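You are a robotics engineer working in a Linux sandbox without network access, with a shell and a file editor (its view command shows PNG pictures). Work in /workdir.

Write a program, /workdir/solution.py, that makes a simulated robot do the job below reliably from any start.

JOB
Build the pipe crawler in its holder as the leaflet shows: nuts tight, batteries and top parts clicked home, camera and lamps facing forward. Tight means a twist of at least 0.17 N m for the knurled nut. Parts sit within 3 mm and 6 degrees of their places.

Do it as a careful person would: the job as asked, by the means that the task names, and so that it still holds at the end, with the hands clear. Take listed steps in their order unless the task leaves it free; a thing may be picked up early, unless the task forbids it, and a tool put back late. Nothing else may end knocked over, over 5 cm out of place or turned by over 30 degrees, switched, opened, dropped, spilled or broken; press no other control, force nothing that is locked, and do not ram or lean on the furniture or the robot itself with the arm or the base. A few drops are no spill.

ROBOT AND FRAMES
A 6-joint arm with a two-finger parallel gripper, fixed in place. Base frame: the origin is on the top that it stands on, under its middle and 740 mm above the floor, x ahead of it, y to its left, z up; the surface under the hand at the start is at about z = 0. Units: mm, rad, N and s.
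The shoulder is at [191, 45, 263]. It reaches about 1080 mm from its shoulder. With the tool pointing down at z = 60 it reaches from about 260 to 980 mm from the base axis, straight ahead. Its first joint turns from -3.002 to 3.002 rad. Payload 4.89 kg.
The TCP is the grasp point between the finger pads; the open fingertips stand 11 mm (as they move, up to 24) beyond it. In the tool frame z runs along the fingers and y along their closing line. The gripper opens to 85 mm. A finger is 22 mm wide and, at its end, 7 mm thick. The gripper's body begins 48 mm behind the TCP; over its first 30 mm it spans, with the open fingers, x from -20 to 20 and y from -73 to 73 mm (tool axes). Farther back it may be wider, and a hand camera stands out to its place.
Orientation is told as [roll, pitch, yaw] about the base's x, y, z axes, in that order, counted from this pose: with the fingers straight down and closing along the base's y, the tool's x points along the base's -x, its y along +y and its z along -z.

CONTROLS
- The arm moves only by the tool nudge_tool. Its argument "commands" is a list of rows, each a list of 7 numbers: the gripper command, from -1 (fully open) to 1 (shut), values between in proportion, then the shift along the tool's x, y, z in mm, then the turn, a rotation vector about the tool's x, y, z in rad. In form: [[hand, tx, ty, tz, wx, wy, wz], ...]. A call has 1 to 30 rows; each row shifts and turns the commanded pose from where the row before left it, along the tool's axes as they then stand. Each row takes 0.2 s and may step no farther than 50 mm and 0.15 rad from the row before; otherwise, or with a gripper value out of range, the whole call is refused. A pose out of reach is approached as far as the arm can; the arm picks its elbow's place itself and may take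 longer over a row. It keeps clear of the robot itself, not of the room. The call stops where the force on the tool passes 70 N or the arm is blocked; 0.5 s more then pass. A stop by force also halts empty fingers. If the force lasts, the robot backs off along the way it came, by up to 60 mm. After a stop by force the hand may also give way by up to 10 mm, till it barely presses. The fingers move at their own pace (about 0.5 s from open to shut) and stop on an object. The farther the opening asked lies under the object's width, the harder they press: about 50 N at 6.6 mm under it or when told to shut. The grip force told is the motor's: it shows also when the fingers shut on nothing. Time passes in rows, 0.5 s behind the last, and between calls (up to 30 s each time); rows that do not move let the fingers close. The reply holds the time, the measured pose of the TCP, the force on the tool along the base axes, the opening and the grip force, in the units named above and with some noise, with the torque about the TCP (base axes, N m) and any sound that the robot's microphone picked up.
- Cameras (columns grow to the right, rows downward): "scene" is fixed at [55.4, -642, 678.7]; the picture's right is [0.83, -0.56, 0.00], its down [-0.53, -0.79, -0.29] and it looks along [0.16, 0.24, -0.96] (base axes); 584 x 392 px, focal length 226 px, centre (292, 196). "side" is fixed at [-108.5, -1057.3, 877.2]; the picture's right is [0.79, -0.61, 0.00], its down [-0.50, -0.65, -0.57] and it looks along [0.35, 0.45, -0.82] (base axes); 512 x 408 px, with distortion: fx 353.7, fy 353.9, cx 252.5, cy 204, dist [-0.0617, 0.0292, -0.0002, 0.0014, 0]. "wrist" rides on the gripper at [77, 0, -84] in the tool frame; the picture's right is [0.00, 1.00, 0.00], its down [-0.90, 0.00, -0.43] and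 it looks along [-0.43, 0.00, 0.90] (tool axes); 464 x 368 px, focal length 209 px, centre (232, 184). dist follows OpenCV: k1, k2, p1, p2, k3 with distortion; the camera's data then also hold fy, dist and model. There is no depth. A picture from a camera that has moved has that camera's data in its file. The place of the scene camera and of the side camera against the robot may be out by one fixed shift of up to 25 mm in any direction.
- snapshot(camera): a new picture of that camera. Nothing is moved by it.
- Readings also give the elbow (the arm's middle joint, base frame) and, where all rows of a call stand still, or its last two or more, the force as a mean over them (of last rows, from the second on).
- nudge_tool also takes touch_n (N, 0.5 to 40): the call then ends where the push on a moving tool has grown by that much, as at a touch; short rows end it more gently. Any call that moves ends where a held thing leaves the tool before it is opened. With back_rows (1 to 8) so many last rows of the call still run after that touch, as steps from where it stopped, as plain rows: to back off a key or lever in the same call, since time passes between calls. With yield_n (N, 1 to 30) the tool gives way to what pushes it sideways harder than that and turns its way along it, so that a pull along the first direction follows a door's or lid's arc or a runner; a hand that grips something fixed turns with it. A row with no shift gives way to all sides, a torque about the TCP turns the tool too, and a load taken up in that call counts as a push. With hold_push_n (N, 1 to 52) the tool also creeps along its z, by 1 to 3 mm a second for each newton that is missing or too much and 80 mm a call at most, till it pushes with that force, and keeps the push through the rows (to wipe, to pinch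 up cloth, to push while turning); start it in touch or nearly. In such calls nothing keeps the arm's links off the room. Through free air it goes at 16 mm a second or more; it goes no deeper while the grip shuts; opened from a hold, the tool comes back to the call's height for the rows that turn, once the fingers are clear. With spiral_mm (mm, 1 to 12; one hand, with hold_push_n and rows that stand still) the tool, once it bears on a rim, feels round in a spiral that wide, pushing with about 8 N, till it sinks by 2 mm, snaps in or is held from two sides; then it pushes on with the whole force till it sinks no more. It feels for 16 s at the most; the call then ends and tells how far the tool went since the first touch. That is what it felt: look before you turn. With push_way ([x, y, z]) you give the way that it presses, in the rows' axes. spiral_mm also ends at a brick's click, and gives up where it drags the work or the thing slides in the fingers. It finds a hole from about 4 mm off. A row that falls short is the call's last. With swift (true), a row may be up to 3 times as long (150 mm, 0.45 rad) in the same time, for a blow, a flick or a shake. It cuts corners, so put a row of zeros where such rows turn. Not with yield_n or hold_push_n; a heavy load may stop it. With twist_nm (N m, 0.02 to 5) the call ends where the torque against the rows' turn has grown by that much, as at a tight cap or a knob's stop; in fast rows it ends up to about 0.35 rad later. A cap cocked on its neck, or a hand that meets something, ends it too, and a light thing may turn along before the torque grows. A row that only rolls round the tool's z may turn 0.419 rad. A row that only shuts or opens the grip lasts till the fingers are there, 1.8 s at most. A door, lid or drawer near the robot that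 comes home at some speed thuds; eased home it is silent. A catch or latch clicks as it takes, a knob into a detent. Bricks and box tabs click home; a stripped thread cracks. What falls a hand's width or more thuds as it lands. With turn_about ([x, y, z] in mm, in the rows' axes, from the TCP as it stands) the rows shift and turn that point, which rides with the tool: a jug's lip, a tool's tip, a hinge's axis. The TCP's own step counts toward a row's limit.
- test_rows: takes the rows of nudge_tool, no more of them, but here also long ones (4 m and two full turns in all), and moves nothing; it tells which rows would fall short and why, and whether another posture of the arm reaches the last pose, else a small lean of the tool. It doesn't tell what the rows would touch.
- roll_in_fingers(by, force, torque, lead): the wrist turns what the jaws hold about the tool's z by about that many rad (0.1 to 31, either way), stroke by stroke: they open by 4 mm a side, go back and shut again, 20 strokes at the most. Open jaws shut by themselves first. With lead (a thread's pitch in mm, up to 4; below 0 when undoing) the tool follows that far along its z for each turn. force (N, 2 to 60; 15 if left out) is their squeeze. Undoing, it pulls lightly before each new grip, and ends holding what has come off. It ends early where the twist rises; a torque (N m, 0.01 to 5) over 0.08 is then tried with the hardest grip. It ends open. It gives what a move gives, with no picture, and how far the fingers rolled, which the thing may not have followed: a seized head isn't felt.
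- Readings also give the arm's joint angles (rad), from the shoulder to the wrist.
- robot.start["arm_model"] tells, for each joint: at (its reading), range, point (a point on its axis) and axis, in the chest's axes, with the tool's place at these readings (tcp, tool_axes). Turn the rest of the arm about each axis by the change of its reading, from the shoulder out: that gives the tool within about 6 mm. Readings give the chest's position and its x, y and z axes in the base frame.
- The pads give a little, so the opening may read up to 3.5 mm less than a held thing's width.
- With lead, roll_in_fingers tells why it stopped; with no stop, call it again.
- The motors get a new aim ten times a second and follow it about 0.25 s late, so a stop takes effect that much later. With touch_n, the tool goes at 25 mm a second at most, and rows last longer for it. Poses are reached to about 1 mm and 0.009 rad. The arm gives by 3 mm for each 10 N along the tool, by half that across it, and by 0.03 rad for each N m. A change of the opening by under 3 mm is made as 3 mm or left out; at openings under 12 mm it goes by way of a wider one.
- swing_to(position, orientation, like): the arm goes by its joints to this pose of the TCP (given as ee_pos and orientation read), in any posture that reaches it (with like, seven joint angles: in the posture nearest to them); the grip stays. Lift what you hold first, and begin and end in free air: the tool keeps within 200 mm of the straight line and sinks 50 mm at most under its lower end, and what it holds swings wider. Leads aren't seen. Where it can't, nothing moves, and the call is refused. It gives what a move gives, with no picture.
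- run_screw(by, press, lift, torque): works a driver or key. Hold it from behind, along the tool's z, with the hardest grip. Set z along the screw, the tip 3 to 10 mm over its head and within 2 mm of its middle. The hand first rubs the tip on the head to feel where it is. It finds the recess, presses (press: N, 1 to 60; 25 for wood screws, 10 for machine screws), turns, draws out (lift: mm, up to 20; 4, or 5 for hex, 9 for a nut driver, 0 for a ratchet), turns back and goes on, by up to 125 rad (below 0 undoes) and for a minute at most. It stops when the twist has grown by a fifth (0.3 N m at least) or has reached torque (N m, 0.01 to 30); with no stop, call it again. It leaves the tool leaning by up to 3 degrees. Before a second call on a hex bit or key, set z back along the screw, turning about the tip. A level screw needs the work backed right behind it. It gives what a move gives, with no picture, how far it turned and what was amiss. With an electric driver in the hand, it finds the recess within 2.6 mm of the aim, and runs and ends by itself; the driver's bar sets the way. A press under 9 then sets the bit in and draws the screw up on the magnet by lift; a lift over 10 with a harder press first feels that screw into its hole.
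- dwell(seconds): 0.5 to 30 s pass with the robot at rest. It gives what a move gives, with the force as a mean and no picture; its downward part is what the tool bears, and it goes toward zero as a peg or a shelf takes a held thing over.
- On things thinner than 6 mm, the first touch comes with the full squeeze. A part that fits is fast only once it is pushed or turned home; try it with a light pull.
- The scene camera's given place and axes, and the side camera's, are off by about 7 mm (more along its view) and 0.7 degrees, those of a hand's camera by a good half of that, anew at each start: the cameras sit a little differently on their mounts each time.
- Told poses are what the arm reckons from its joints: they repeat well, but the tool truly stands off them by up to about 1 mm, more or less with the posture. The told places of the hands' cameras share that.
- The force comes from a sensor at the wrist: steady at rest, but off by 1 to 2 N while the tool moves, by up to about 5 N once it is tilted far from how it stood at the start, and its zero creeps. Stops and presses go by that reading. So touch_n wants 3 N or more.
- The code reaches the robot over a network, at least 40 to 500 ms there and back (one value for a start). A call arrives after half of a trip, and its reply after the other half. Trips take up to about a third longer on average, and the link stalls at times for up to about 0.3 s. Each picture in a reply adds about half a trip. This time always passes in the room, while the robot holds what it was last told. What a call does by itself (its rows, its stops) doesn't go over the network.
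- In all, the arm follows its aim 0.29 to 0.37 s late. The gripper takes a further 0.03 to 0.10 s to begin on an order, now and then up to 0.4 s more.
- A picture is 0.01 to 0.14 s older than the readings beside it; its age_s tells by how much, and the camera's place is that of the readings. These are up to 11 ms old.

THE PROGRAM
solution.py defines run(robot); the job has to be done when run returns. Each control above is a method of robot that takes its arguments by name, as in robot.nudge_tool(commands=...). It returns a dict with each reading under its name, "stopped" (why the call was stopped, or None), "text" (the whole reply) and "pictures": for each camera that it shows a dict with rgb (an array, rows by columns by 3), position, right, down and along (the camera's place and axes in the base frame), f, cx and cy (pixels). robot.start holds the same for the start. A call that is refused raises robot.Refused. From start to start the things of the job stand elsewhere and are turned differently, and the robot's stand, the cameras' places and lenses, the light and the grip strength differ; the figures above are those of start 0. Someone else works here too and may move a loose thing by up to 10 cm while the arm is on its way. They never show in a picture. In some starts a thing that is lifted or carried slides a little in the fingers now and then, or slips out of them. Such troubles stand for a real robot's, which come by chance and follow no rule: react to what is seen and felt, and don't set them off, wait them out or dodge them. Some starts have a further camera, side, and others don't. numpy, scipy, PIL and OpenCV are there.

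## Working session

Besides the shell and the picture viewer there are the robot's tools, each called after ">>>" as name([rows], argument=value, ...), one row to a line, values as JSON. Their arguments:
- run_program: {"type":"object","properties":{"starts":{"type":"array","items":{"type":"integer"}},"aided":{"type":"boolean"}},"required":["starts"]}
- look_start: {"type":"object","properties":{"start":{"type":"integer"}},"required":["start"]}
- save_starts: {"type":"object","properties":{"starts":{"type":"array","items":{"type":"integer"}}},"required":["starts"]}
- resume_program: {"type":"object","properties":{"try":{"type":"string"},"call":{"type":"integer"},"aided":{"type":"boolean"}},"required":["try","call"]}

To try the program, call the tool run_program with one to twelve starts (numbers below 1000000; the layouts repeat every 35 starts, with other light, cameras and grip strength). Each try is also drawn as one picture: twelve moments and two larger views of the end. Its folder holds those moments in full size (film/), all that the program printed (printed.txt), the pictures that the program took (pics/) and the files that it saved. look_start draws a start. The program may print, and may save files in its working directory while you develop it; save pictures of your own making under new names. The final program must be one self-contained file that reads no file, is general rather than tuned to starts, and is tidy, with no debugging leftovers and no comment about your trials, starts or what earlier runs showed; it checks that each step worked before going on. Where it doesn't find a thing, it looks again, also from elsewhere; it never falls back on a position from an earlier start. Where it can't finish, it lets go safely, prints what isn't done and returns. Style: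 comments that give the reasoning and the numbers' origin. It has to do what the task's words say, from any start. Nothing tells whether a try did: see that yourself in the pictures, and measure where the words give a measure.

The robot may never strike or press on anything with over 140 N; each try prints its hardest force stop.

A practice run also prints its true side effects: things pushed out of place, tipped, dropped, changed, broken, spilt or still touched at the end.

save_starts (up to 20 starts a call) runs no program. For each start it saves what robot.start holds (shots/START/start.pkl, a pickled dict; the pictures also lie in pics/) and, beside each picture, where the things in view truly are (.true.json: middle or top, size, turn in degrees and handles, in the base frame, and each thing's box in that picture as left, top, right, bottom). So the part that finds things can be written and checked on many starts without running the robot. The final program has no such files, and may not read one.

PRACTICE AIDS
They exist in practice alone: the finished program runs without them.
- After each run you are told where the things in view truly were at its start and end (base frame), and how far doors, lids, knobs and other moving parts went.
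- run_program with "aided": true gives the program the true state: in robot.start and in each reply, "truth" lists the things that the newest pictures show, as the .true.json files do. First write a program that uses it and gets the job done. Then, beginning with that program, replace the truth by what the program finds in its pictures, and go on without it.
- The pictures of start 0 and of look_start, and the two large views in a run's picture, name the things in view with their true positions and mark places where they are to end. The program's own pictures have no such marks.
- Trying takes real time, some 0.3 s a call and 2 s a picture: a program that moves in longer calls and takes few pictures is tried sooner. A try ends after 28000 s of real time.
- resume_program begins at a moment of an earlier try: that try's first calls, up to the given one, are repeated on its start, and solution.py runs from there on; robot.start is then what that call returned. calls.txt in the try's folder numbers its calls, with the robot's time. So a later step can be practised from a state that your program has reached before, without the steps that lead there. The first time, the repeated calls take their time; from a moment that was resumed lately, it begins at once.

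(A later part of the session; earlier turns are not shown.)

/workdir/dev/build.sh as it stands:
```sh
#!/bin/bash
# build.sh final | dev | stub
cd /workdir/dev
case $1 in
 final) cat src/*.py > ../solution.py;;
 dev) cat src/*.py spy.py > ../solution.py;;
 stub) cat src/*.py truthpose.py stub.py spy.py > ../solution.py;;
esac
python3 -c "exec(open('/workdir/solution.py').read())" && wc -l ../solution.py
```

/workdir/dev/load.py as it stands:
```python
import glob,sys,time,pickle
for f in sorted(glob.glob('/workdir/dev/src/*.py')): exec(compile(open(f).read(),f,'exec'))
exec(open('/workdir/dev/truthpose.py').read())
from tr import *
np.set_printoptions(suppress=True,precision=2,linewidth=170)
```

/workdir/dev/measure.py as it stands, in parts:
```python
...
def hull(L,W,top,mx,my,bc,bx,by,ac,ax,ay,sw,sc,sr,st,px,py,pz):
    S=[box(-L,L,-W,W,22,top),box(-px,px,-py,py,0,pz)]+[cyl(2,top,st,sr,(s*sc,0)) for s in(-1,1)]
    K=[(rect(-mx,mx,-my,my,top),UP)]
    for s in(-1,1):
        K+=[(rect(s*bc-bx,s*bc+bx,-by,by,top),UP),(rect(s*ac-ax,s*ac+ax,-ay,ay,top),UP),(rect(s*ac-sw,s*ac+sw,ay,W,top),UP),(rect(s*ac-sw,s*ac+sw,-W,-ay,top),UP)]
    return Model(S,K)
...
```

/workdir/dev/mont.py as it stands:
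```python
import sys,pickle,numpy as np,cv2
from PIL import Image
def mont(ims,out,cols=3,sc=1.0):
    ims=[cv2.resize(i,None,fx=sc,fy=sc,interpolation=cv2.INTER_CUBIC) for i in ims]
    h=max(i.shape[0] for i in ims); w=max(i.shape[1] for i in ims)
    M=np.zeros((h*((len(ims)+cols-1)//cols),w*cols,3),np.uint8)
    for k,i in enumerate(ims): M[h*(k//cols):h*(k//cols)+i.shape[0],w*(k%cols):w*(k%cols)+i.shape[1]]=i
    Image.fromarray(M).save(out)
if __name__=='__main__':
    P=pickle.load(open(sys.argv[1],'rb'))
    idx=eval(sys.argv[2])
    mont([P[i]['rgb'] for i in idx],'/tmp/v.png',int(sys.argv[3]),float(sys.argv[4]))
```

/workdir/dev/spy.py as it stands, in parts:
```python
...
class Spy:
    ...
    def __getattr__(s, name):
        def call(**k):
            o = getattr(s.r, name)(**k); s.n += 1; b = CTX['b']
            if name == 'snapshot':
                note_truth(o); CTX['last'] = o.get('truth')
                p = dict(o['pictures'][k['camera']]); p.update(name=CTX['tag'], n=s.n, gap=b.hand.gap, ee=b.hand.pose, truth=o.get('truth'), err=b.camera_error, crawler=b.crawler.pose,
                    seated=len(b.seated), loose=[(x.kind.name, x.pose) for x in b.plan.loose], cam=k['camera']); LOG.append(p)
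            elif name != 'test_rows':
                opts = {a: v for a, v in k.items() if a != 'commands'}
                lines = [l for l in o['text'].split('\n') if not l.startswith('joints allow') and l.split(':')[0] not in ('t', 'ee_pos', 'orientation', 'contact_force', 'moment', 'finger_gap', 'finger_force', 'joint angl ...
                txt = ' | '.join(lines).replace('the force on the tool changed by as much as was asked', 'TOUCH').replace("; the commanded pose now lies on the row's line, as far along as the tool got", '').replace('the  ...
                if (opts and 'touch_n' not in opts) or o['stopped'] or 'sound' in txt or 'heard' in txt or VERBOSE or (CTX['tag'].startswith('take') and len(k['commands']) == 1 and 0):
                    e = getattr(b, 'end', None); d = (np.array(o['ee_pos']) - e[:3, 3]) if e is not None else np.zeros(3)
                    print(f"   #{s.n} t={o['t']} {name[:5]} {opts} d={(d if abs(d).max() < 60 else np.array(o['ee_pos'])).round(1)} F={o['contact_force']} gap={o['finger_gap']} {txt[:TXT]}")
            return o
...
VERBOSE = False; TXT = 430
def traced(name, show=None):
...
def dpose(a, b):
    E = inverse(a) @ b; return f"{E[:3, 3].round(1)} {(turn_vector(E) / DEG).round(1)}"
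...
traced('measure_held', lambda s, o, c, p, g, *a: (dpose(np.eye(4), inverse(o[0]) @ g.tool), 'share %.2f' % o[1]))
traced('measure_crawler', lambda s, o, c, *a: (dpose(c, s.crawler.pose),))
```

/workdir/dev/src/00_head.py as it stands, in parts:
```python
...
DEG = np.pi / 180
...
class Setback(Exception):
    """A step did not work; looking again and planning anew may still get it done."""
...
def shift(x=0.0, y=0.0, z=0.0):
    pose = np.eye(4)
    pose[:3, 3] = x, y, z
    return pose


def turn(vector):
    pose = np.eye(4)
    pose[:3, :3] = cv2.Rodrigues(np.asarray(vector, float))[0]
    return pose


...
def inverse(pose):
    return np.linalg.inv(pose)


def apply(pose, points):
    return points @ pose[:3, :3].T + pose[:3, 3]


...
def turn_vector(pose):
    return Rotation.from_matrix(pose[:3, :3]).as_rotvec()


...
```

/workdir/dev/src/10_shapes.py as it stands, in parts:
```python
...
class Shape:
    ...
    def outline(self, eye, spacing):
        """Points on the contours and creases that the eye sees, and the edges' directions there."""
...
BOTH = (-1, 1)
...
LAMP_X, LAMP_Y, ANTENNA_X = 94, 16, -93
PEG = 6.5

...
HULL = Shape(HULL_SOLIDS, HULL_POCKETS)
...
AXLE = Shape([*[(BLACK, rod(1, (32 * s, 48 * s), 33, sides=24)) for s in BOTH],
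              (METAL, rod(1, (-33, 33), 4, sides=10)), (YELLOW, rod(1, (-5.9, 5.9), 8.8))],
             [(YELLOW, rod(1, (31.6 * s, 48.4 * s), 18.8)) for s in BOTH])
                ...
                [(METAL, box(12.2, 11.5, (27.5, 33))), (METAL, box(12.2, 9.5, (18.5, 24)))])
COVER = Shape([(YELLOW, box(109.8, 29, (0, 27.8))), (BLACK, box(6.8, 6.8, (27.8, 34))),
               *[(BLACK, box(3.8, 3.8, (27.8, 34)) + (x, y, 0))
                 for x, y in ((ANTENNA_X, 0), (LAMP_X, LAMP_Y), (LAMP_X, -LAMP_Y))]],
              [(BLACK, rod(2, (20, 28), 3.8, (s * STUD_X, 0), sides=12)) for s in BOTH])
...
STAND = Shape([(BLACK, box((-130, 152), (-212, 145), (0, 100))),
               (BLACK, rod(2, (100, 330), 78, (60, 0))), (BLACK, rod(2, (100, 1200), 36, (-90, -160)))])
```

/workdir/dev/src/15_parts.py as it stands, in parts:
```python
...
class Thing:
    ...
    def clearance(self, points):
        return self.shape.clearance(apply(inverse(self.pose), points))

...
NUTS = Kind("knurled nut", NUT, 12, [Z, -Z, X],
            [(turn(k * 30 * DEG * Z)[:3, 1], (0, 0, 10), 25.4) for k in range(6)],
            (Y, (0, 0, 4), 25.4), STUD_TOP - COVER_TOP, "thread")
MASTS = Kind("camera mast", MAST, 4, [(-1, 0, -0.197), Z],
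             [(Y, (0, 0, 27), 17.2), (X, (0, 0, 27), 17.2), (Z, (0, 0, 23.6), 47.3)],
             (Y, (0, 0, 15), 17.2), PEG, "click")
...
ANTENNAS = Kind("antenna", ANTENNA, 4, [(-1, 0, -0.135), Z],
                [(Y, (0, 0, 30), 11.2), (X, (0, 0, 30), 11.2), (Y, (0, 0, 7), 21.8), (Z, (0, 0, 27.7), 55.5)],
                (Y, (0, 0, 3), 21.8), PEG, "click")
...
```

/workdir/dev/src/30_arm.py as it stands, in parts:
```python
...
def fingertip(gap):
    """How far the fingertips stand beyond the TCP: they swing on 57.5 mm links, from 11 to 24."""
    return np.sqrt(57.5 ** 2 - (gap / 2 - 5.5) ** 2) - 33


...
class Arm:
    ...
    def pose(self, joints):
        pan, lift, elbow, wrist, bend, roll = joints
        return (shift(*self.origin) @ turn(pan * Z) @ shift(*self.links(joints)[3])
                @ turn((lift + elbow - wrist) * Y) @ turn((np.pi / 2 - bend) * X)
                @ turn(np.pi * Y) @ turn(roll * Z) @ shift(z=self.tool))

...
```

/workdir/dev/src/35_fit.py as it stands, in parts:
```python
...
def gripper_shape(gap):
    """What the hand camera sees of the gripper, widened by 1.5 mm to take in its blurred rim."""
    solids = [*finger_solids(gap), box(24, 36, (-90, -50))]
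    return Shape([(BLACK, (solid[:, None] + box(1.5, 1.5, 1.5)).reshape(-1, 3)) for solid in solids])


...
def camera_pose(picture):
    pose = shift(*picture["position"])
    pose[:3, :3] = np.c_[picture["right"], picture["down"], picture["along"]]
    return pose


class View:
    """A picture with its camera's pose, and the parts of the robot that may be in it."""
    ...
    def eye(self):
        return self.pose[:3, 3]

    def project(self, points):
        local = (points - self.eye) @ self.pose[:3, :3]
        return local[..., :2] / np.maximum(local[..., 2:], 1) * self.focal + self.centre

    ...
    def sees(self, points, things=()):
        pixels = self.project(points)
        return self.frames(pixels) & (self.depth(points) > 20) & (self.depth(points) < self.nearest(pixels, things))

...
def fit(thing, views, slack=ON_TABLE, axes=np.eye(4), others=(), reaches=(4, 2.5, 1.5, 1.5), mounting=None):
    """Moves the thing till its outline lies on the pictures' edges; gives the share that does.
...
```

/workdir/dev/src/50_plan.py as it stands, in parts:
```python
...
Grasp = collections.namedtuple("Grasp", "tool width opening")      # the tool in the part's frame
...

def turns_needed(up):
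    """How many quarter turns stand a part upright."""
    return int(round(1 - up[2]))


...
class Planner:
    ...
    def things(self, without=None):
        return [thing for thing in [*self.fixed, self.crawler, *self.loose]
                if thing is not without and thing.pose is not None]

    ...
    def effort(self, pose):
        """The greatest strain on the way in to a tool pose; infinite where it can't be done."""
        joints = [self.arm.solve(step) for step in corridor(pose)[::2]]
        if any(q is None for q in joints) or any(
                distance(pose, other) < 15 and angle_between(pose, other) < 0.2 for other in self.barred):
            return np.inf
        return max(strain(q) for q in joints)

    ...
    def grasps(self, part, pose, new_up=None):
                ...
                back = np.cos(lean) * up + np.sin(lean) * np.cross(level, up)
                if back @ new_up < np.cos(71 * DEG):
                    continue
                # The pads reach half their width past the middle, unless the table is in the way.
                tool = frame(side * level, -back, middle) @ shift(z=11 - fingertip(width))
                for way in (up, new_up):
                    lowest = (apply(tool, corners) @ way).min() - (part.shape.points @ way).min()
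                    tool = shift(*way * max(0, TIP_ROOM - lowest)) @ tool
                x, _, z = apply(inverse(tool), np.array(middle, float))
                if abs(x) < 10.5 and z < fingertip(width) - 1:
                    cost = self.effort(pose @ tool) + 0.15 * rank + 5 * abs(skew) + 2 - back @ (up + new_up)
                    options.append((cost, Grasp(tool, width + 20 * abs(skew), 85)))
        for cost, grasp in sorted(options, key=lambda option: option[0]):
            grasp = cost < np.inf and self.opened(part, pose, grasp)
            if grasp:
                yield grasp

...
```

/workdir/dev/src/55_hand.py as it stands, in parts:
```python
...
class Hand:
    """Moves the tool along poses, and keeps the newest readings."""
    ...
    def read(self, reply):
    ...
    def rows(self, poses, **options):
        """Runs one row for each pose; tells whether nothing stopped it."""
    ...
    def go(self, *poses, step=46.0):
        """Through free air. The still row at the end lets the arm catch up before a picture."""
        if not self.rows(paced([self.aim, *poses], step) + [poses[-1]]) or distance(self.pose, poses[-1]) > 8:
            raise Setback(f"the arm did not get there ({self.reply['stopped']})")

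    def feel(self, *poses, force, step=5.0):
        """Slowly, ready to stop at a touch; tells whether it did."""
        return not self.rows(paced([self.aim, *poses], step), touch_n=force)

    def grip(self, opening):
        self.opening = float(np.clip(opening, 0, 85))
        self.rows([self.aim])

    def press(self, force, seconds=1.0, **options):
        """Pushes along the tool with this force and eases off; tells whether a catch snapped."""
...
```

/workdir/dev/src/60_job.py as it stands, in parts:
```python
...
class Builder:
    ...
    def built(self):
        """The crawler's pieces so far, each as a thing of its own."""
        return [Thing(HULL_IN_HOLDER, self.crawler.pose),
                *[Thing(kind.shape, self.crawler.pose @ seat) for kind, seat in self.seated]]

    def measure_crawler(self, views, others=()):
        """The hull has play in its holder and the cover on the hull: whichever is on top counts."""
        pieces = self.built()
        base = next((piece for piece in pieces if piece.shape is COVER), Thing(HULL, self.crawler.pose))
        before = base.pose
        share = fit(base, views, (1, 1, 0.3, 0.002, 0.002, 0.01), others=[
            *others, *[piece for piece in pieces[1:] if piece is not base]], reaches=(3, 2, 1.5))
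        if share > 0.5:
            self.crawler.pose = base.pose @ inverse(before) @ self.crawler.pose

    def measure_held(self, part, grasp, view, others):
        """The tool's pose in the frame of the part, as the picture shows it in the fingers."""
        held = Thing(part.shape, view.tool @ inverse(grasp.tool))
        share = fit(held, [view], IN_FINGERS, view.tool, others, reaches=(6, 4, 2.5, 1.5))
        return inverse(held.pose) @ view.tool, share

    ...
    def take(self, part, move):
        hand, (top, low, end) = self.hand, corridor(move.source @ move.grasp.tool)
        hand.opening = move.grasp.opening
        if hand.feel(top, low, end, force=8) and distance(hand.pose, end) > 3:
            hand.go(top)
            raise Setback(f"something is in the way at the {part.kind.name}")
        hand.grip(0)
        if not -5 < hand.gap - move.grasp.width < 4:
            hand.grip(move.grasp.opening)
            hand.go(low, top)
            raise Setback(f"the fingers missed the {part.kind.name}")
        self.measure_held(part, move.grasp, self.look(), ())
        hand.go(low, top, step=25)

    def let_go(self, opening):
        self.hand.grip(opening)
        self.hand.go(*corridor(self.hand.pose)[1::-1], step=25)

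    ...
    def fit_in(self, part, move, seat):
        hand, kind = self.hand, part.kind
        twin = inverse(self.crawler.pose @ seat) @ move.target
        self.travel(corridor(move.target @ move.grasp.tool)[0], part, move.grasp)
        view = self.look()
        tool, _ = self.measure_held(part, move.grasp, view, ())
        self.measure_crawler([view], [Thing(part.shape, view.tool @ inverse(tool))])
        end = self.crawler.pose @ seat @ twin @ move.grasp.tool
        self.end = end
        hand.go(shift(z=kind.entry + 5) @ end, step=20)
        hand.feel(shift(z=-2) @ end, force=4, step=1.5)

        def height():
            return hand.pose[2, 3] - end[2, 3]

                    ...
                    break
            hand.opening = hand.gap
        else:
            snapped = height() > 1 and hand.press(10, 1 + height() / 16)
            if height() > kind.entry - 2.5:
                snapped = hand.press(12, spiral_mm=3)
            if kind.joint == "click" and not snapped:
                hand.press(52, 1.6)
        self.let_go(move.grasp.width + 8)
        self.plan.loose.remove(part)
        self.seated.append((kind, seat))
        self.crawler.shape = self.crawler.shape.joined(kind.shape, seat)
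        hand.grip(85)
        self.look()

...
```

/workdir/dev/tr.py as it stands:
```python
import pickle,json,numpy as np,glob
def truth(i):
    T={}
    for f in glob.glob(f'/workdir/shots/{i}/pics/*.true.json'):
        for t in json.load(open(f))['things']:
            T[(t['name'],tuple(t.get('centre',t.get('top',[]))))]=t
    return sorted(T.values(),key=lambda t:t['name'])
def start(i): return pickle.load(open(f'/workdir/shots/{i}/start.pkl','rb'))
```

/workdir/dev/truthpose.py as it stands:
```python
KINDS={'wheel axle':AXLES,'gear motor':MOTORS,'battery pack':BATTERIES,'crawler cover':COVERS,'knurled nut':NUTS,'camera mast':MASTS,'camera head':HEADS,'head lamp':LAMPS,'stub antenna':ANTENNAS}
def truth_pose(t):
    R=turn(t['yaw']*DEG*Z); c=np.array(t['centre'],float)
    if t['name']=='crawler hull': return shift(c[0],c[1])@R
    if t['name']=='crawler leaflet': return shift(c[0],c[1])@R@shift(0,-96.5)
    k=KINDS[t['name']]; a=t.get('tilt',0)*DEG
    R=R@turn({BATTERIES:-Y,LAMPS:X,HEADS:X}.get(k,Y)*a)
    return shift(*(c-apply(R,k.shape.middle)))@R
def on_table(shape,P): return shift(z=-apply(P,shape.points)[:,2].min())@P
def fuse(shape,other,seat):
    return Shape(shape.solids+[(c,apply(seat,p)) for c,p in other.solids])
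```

View /workdir/runs/010_start0/film.png

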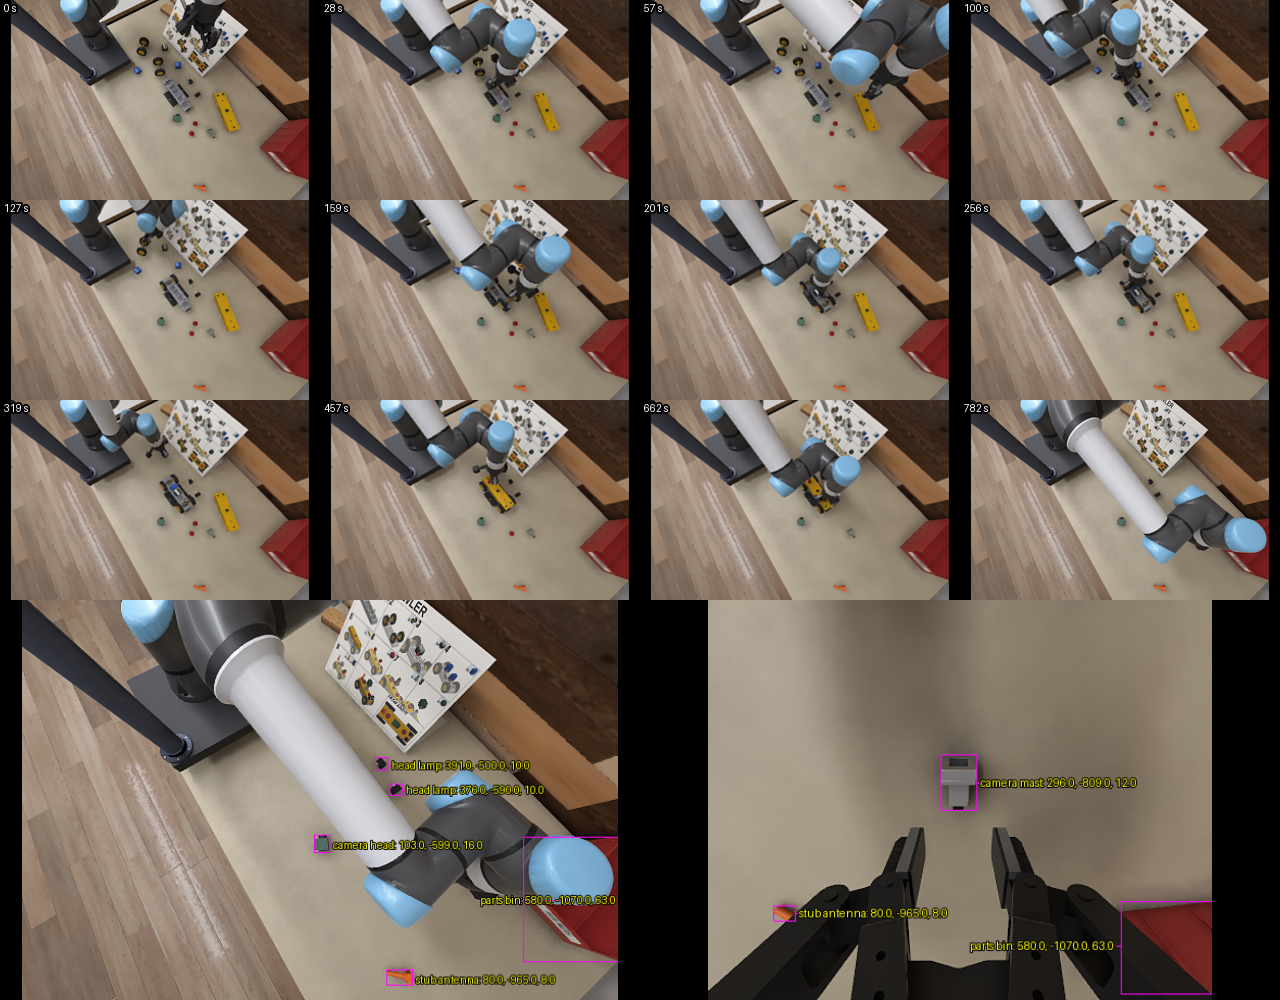

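```bash
cd /workdir; cat > dev/show.py <<'E'
# show.py RUN n1,n2,... cols scale [crop x0,y0,x1,y1]
import sys,pickle,glob,numpy as np,cv2,os
sys.path.insert(0,'/workdir/dev')
from mont import mont
def pics(run): return pickle.load(open(glob.glob(f'/workdir/runs/{run}*/pics.pkl')[0],'rb'))
if __name__=='__main__':
    P=pics(sys.argv[1])['pics']
    if len(sys.argv)==2:
        print(' '.join(f"{p['n']}:{p['name'].replace(' ','_')[:16]}" for p in P)); sys.exit()
    ims=[]
    for n in eval(sys.argv[2]+','):
        p=min(P,key=lambda p:abs(p['n']-n)); im=p['rgb'].copy()
        if len(sys.argv)>5: x0,y0,x1,y1=eval(sys.argv[5]); im=im[y0:y1,x0:x1].copy()
        im=cv2.resize(im,None,fx=float(sys.argv[4]),fy=float(sys.argv[4]),interpolation=cv2.INTER_CUBIC)
        cv2.putText(im,f"{p['n']} {p['name'][:22]}",(2,12),0,0.4,(255,0,255),1); ims.append(im)
    if os.path.exists('/tmp/v.png'): os.remove('/tmp/v.png')
    mont(ims,'/tmp/v.png',int(sys.argv[3]),1)
E
python3 dev/show.py 010; python3 dev/show.py 010 56,85,117,130,178,188,194,209,216,228,191,232 4 0.72; grep -n "fingers rolled" -r runs/010_start0/calls.txt | head -3; tail -30 runs/010_start0/calls.txt | cut -c1-200 | head -12
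```

```text
2:survey 4:survey 6:survey 9:survey 11:survey 13:survey 15:survey 17:survey 19:survey 21:survey 23:survey 25:survey 27:survey 29:locate_camera_he 32:take_camera_head 35:set_down_camera_ 41:locate_wheel_axl 44:take_wheel_axle 47:fit_in_wheel_axl 55:fit_in_wheel_axl 57:locate_wheel_axl 60:take_wheel_axle 63:set_down_wheel_a 69:locate_wheel_axl 72:take_wheel_axle 75:fit_in_wheel_axl 83:fit_in_wheel_axl 85:locate_gear_moto 88:take_gear_motor 91:fit_in_gear_moto 97:fit_in_gear_moto 99:locate_battery_p 102:take_battery_pac 105:set_down_battery 111:locate_battery_p 114:take_battery_pac 117:fit_in_battery_p 128:fit_in_battery_p 130:locate_battery_p 133:take_battery_pac 136:set_down_battery 142:locate_battery_p 145:take_battery_pac 148:set_down_battery 154:locate_battery_p 157:take_battery_pac 160:fit_in_battery_p 170:fit_in_battery_p 172:locate_cover 175:take_cover 178:fit_in_cover 186:fit_in_cover 188:locate_knurled_n 191:take_knurled_nut 194:fit_in_knurled_n 208:fit_in_knurled_n 210:locate_knurled_n 213:take_knurled_nut 216:fit_in_knurled_n 227:fit_in_knurled_n 229:locate_camera_ma 235:locate_camera_ma 241:locate_camera_ma 247:locate_camera_ma 253:locate_camera_ma 259:locate_camera_ma 265:locate_camera_ma 271:locate_camera_ma 277:locate_camera_ma
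252 720.6 s nudge_tool
253 721.1 s snapshot
254 726.2 s nudge_tool
255 727.6 s nudge_tool
256 729.1 s nudge_tool
257 731.1 s nudge_tool
258 733.4 s nudge_tool
259 733.9 s snapshot
260 739.0 s nudge_tool
261 740.6 s nudge_tool
262 742.0 s nudge_tool
263 744.1 s nudge_tool
```

View /tmp/v.png

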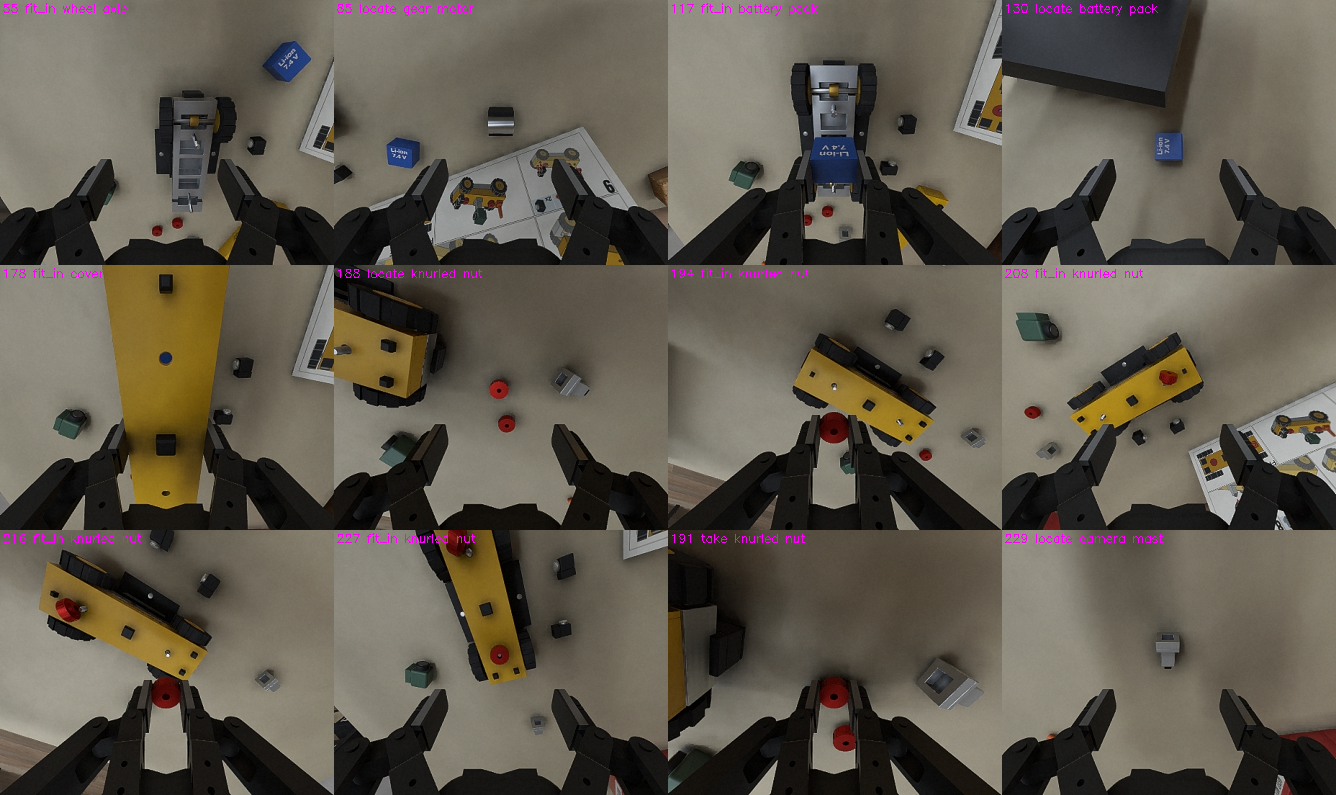

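```bash
cd /workdir/dev; cat > tslide.py <<'E'
from load import *
from show import pics
for run in sys.argv[1:]:
  for p in pics(run)['pics']:
    if p['name'].split(' ')[0] in ('take','fit_in','set_down') and p['gap']<80:
        kind=p['name'].split(' ',1)[1]
        ts=[t for t in p['truth'] if t['name'] in KINDS and KINDS[t['name']].name==kind]
        if not ts: continue
        t=min(ts,key=lambda t:np.linalg.norm(t['centre']-p['ee'][:3,3]))
        yaw=np.arctan2(p['ee'][1,1],p['ee'][0,1])/DEG
        print(run,p['n'],p['name'][:22].ljust(22),apply(inverse(p['ee']),np.array(t['centre'])).round(1),'yaw-rel',round((t['yaw']-yaw)%90),'tilt',t['tilt'],'lean',round(np.arccos(-p['ee'][2,2])/DEG))
E
python3 tslide.py 010 009 007
```

```text
010 32 take camera head       [ 5.   0.2 10.8] yaw-rel 90 tilt 90 lean 0
010 35 set_down camera head   [ 4.6  0.5 10.7] yaw-rel 0 tilt 90 lean 0
010 44 take wheel axle        [-0.9 39.7 34.5] yaw-rel 90 tilt 0 lean 0
010 47 fit_in wheel axle      [-0.2 40.8 34.1] yaw-rel 0 tilt 0 lean 0
010 60 take wheel axle        [-13.  -39.4  27.7] yaw-rel 1 tilt 0 lean 42
010 63 set_down wheel axle    [-13.3 -39.5  27.3] yaw-rel 0 tilt 0 lean 42
010 72 take wheel axle        [ -0.9 -39.7  33. ] yaw-rel 90 tilt 0 lean 0
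010 75 fit_in wheel axle      [ -0.5 -39.6  35.7] yaw-rel 0 tilt 1 lean 0
010 88 take gear motor        [-1.   0.5 22.6] yaw-rel 0 tilt 0 lean 0
010 91 fit_in gear motor      [-0.7 -0.  22.9] yaw-rel 0 tilt 0 lean 0
010 102 take battery pack      [-2.5 -0.  18.3] yaw-rel 0 tilt 90 lean 21
010 105 set_down battery pack  [-2.5  0.5 17.2] yaw-rel 0 tilt 0 lean 69
010 114 take battery pack      [-0.2  0.7 24.5] yaw-rel 0 tilt 0 lean 1
010 117 fit_in battery pack    [ 0.1  0.6 24.6] yaw-rel 0 tilt 1 lean 0
010 133 take battery pack      [-4.3 -0.5 15.1] yaw-rel 21 tilt 90 lean 42
010 136 set_down battery pack  [-3.4  0.3 15.7] yaw-rel 48 tilt 90 lean 42
010 145 take battery pack      [-1.5 -0.2 18.3] yaw-rel 35 tilt 90 lean 21
010 148 set_down battery pack  [-1.4  0.3 17.7] yaw-rel 90 tilt 0 lean 69
010 157 take battery pack      [-0.5  0.9 24.9] yaw-rel 0 tilt 0 lean 0
010 160 fit_in battery pack    [-1.   0.8 25.4] yaw-rel 0 tilt 0 lean 0
010 175 take cover             [ 0.3 -1.   9.1] yaw-rel 0 tilt 0 lean 0
010 178 fit_in cover           [0.4 0.4 9. ] yaw-rel 90 tilt 0 lean 0
010 191 take knurled nut       [ 0.3  0.4 20.2] yaw-rel 0 tilt 0 lean 0
010 194 fit_in knurled nut     [-0.5  0.5 19.9] yaw-rel 90 tilt 0 lean 0
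010 213 take knurled nut       [-0.2  1.  20. ] yaw-rel 1 tilt 0 lean 0
010 216 fit_in knurled nut     [-0.2  0.7 20.2] yaw-rel 0 tilt 0 lean 0
009 33 fit_in wheel axle      [  1.5 -39.7  33.4] yaw-rel 1 tilt 0 lean 0
009 46 fit_in wheel axle      [ 0.5 40.4 32.4] yaw-rel 89 tilt 1 lean 0
009 59 fit_in gear motor      [ 1.2  0.4 23.6] yaw-rel 90 tilt 1 lean 0
009 73 set_down battery pack  [-1.4  0.5 17.2] yaw-rel 89 tilt 0 lean 62
009 84 set_down battery pack  [-4.2 -0.3 14.1] yaw-rel 53 tilt 90 lean 7
009 105 fit_in battery pack    [ 1.1  0.4 24.5] yaw-rel 0 tilt 0 lean 0
```

```bash
cd /workdir/dev; cat >> load.py <<'E'
from show import pics
from mont import mont
import os
def view_of(p,start):
    cit=inverse(Hand(type('R',(),{'start':start})).pose)@camera_pose(start['pictures']['wrist'])
    tool=camera_pose(p)@inverse(cit)
    v=View(p,p['err'],[Thing(gripper_shape(round(p['gap'])),tool),Thing(STAND,np.eye(4))]); v.tool=tool; v.p=p
    return v
def overlay(v,things,sc=3,crop=None,others=()):
    im=cv2.resize(v.rgb.astype(np.uint8),None,fx=sc,fy=sc,interpolation=cv2.INTER_CUBIC); allp=[]
    for k,t in enumerate(things):
        pts,_=t.shape.outline(apply(inverse(t.pose),v.eye),np.linalg.norm(t.middle-v.eye)/v.focal*1.5); pts=apply(t.pose,pts); pts=pts[v.sees(pts,others)]
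        px=(v.project(pts)+.5)*sc-.5; allp.append(px)
        for x,y in px: im[int(round(y)),int(round(x))]=[(255,0,255),(0,255,255),(0,255,0)][k%3]
    if crop:
        c=((v.project(things[0].middle)+.5)*sc).astype(int); w,h=crop; x0=int(np.clip(c[0]-w//2,0,im.shape[1]-w)); y0=int(np.clip(c[1]-h//2,0,im.shape[0]-h)); im=im[y0:y0+h,x0:x0+w]
    return im
def save(ims,cols,sc=1):
    if os.path.exists('/tmp/v.png'): os.remove('/tmp/v.png')
    mont(ims,'/tmp/v.png',cols,sc)
E
cat > t5.py <<'E'
from load import *
D=pics('010'); V={p['n']:view_of(p,D['start']) for p in D['pics'] if p['cam']=='wrist'}
H=V[186].p['crawler']
print([t for t in V[128].p['truth'] if 'battery' in t['name']][:1],[t for t in V[186].p['truth'] if 'cover' in t['name'] or 'hull' in t['name']])
def d(a,b): E=inverse(a)@b; return E[:3,3].round(1),(turn_vector(E)/DEG).round(1)
ax=[Thing(AXLE,H@shift(s*79,0,38)) for s in BOTH]
for ns in ([186],[194],[208],[216],[227],[186,194],[208,216],[186,188,194,208,210,216]):
    c=Thing(COVER,H@shift(z=44)); s=fit(c,[V[n] for n in ns],(2,2,2,.002,.002,.02),others=ax,reaches=(3,2,1.5,1.5)); print(ns,d(H,c.pose),round(s,2))
save([overlay(V[n],[c]+ax,3,(660,440)) for n in (186,194,188,216)],2)
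E
OMP_NUM_THREADS=1 python3 t5.py
```

```text
[{'name': 'battery pack', 'centre': [162.0, -249.0, 12.0], 'size': [24.0, 36.0, 37.0], 'yaw': 12.0, 'tilt': 90, 'foot_top_z': [0.0, 24.0]}] [{'name': 'crawler cover', 'centre': [271.0, -518.0, 62.0], 'size': [220.0, 58.0, 35.0], 'yaw': -90.0, 'tilt': 0, 'foot_top_z': [44.0, 79.0]}, {'name': 'crawler hull', 'centre': [271.0, -519.0, 52.0], 'size': [220.0, 58.0, 60.0], 'yaw': -90.0, 'tilt': 0, 'foot_top_z': [22.0, 82.0]}]
[186] (array([-1.2, -0.1, 44. ]), array([-0. ,  0. , -0.2])) 0.91
[194] (array([-1.6,  0.1, 44.2]), array([-0. ,  0. , -0.2])) 0.89
[208] (array([-0.6, -1.2, 43.6]), array([0. , 0. , 0.7])) 0.86
[216] (array([ 0. , -0.9, 43.9]), array([-0. ,  0. ,  0.7])) 0.83
[227] (array([-0.5, -0.6, 44.2]), array([-0. ,  0. , -0.2])) 0.92
[186, 194] (array([-1.3, -0. , 43.9]), array([-0. ,  0. , -0.2])) 0.89
[208, 216] (array([-0.3, -1.1, 43.4]), array([-0. ,  0. ,  0.7])) 0.82
[186, 188, 194, 208, 210, 216] (array([-1.1, -0.1, 43.7]), array([-0. ,  0. , -0.2])) 0.73
```

View /tmp/v.png

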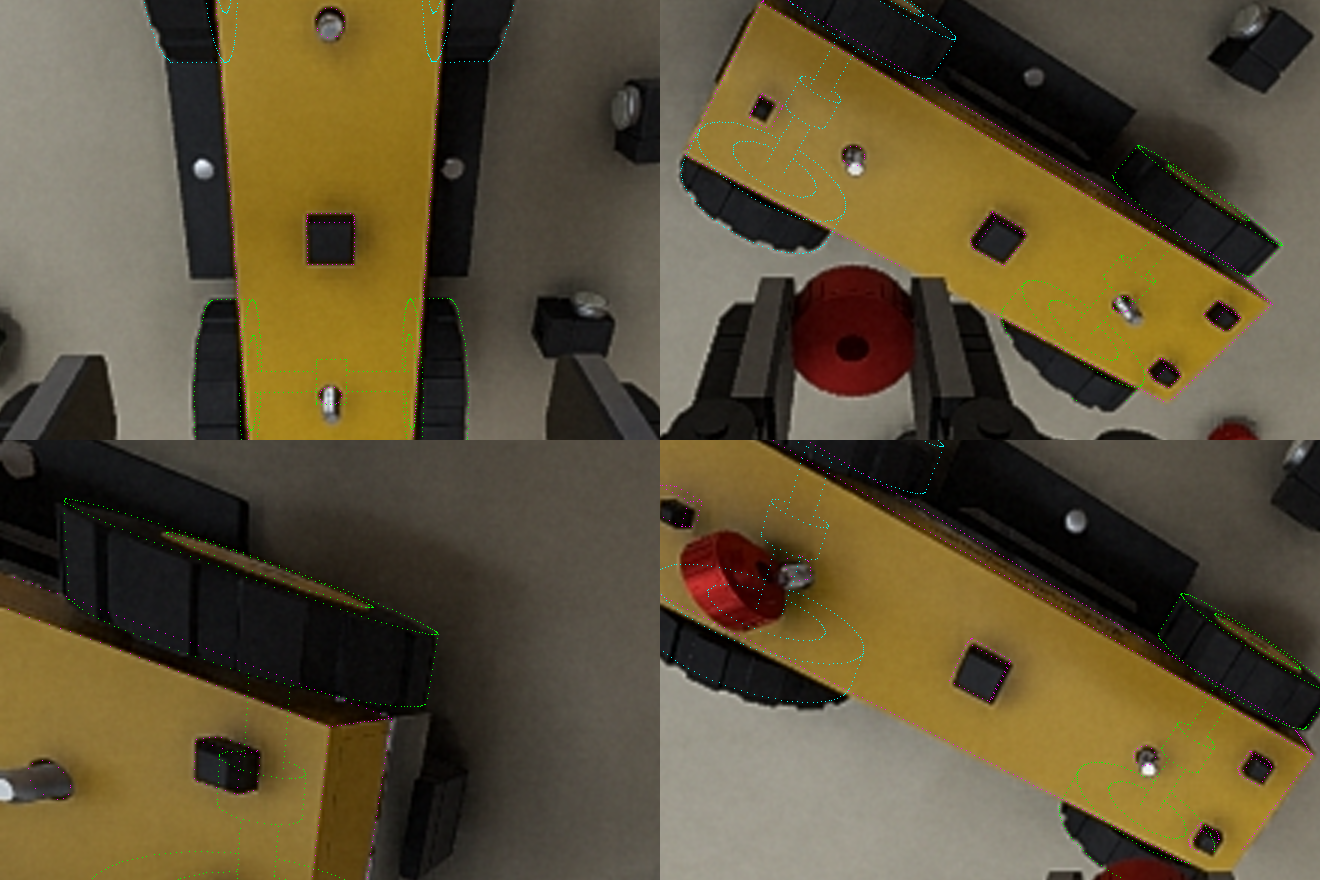

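```bash
cd /workdir; python3 - <<'E'
def sub(p,a,b,c=1):
    s=open(p).read(); assert a in s,(p,a); open(p,'w').write(s.replace(a,b))
def between(p,a,b,new):
    s=open(p).read(); i=s.index(a); j=s.index(b,i); open(p,'w').write(s[:i]+new+s[j:])
sub('dev/src/10_shapes.py','(27.8, 34)','(27.8, 34.8)'); sub('dev/src/10_shapes.py','PEG = 6.5','PEG = 7')
sub('dev/src/15_parts.py','[(Y, (0, 0, 27), 17.2), (X, (0, 0, 27), 17.2), (Z, (0, 0, 23.6), 47.3)]','[*[(c, (0, 0, z), w) for z, w in ((9, 27.6), (32, 17.2)) for c in (Y, X)], (Z, (0, 0, 23.6), 47.3)]')
sub('dev/src/15_parts.py','[(Y, (0, 0, 30), 11.2), (X, (0, 0, 30), 11.2), (Y, (0, 0, 7), 21.8), (Z, (0, 0, 27.7), 55.5)]','[*[(c, (0, 0, z), w) for z, w in ((7, 21.8), (36, 11.2)) for c in (Y, X)], (Z, (0, 0, 27.7), 55.5)]')
between('dev/src/50_plan.py','                x, _, z = apply(inverse(tool)','        for cost, grasp in sorted(options','''                area = pad_contact(part.shape, tool, width) if skew == 0 else 50
                if area >= 30:
                    cost = self.effort(pose @ tool) + 0.15 * rank + 5 * abs(skew) + 40 / area - back @ (up + new_up)
                    options.append((cost, Grasp(tool, width + 20 * abs(skew), 85)))
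''')
sub('dev/src/50_plan.py','def turns_needed(up):','''def pad_contact(shape, tool, width):
    """The area in mm2 on which each pad bears; 0 if a wider bit of the shape is within 1 mm of them."""
    def inside(half_gap, spare):
        across, along = np.meshgrid(np.linspace(-10 - spare, 10 + spare, 11), np.linspace(-37, spare - 1, 19))
        return [(shape.clearance(apply(tool, np.c_[across.ravel(), np.full(across.size, side * half_gap),
                                                   along.ravel() + fingertip(width)])) < 0).sum() for side in BOTH]

    return 0 if any(inside(width / 2 + 1.5, 2)) else 4 * min(inside(width / 2 - 0.9, 0))


def turns_needed(up):''')
between('dev/src/60_job.py','    def measure_crawler(','    def measure_held','''    def measure_seat(self, kind, seat, view, held):
        """The seat's pose. The hull has play in its holder, and the cover on the hull."""
        hull, *pieces = self.built()
        hull.shape = HULL
        base = hull if kind is NUTS else next((piece for piece in pieces if piece.shape is COVER), hull)
        expected = base.pose
        others = [held, *[piece for piece in pieces if piece is not base]]
        if fit(base, [view], (1, 1, 0.3, 0.002, 0.002, 0.01), others=others, reaches=(3, 2, 1.5)) < 0.4:
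            return self.crawler.pose @ seat
        moved = base.pose @ inverse(expected) @ self.crawler.pose
        if base is hull:
            self.crawler.pose = moved
        return moved @ seat

''')
between('dev/src/60_job.py','        self.measure_crawler([view]','        self.let_go(move.grasp.width + 8)','''        end = self.measure_seat(kind, seat, view, Thing(part.shape, view.tool @ inverse(tool))) @ twin @ move.grasp.tool
        self.end = end
        hand.go(shift(z=kind.entry + 5) @ end, step=20)
        hand.feel(shift(z=-2) @ end, force=4, step=1.5)

        def height():
            return hand.pose[2, 3] - end[2, 3]

        if kind.joint == "thread":
            hand.press(8, spiral_mm=3)
            for _ in range(6):
                hand.read(self.robot.roll_in_fingers(by=31, force=15, torque=0.25, lead=1.0))
                if hand.reply["stopped"]:
                    break
            opening = hand.gap
            hand.grip(0)
            for k in range(6):
                hand.rows([hand.aim @ turn(0.012 * Z)] + [hand.aim @ turn(0.012 * Z)] * 2)
                print("     twist", hand.reply["moment"], hand.reply["orientation"])
                if abs(hand.reply["moment"][2]) > 0.2:
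                    break
        elif kind.joint == "click":
            if not hand.press(50, spiral_mm=3):
                hand.press(52, 1.6)
        else:
            if height() > 1:
                hand.press(10, 1 + height() / 16)
            if height() > 5:
                hand.press(12, spiral_mm=3)
''')
sub('dev/src/60_job.py','''raise Setback(f"the fingers missed the {part.kind.name}")''','''raise Setback(f"the fingers missed the {part.kind.name}, gap {gap} for {move.grasp.width}")''')
sub('dev/src/60_job.py','''        if not -5 < hand.gap - move.grasp.width < 4:
''','''        gap = hand.gap
        if not -5 < hand.gap - move.grasp.width < 4:
            self.plan.barred.append(end)
''')
sub('dev/spy.py',"traced('measure_crawler', lambda s, o, c, *a: (dpose(c, s.crawler.pose),))","traced('measure_seat', lambda s, o, c, k, seat, *a: (dpose(c @ seat, o),))")
sub('dev/spy.py',"or VERBOSE or (CTX['tag'].startswith('take') and len(k['commands']) == 1 and 0)","or VERBOSE or (CTX['tag'].startswith('fit_in') and len(k['commands']) in (7, 8, 9) and b.hand.opening == 0)")
sub('dev/spy.py',"[:TXT]}\")","[:TXT]}\".replace(\"'\", ''))")
E
dev/build.sh stub; cd dev; OMP_NUM_THREADS=1 timeout 550 python3 tplan.py "range(0,15)" | cut -c1-200 | tail -20
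```

```text
1253 ../solution.py
0 6.9s 1213211133322 []
1 4.6s 1112311132323 ['daring camera mast']
2 no hull
3 5.4s 1113311123322 ['aside wheel axle True']
4 8.5s 1113321133222 []
5 no hull
6 7.1s 1213311232323 []
7 no hull
8 no hull
9 no hull
10 6.7s 1113211223322 []
11 5.8s 1112211123322 ['ROUTE head lamp']
12 5.1s 1212212133323 ['daring head lamp']
13 6.5s 1112211223222 []
14 6.9s 1222311122232 ['aside battery pack True']
```

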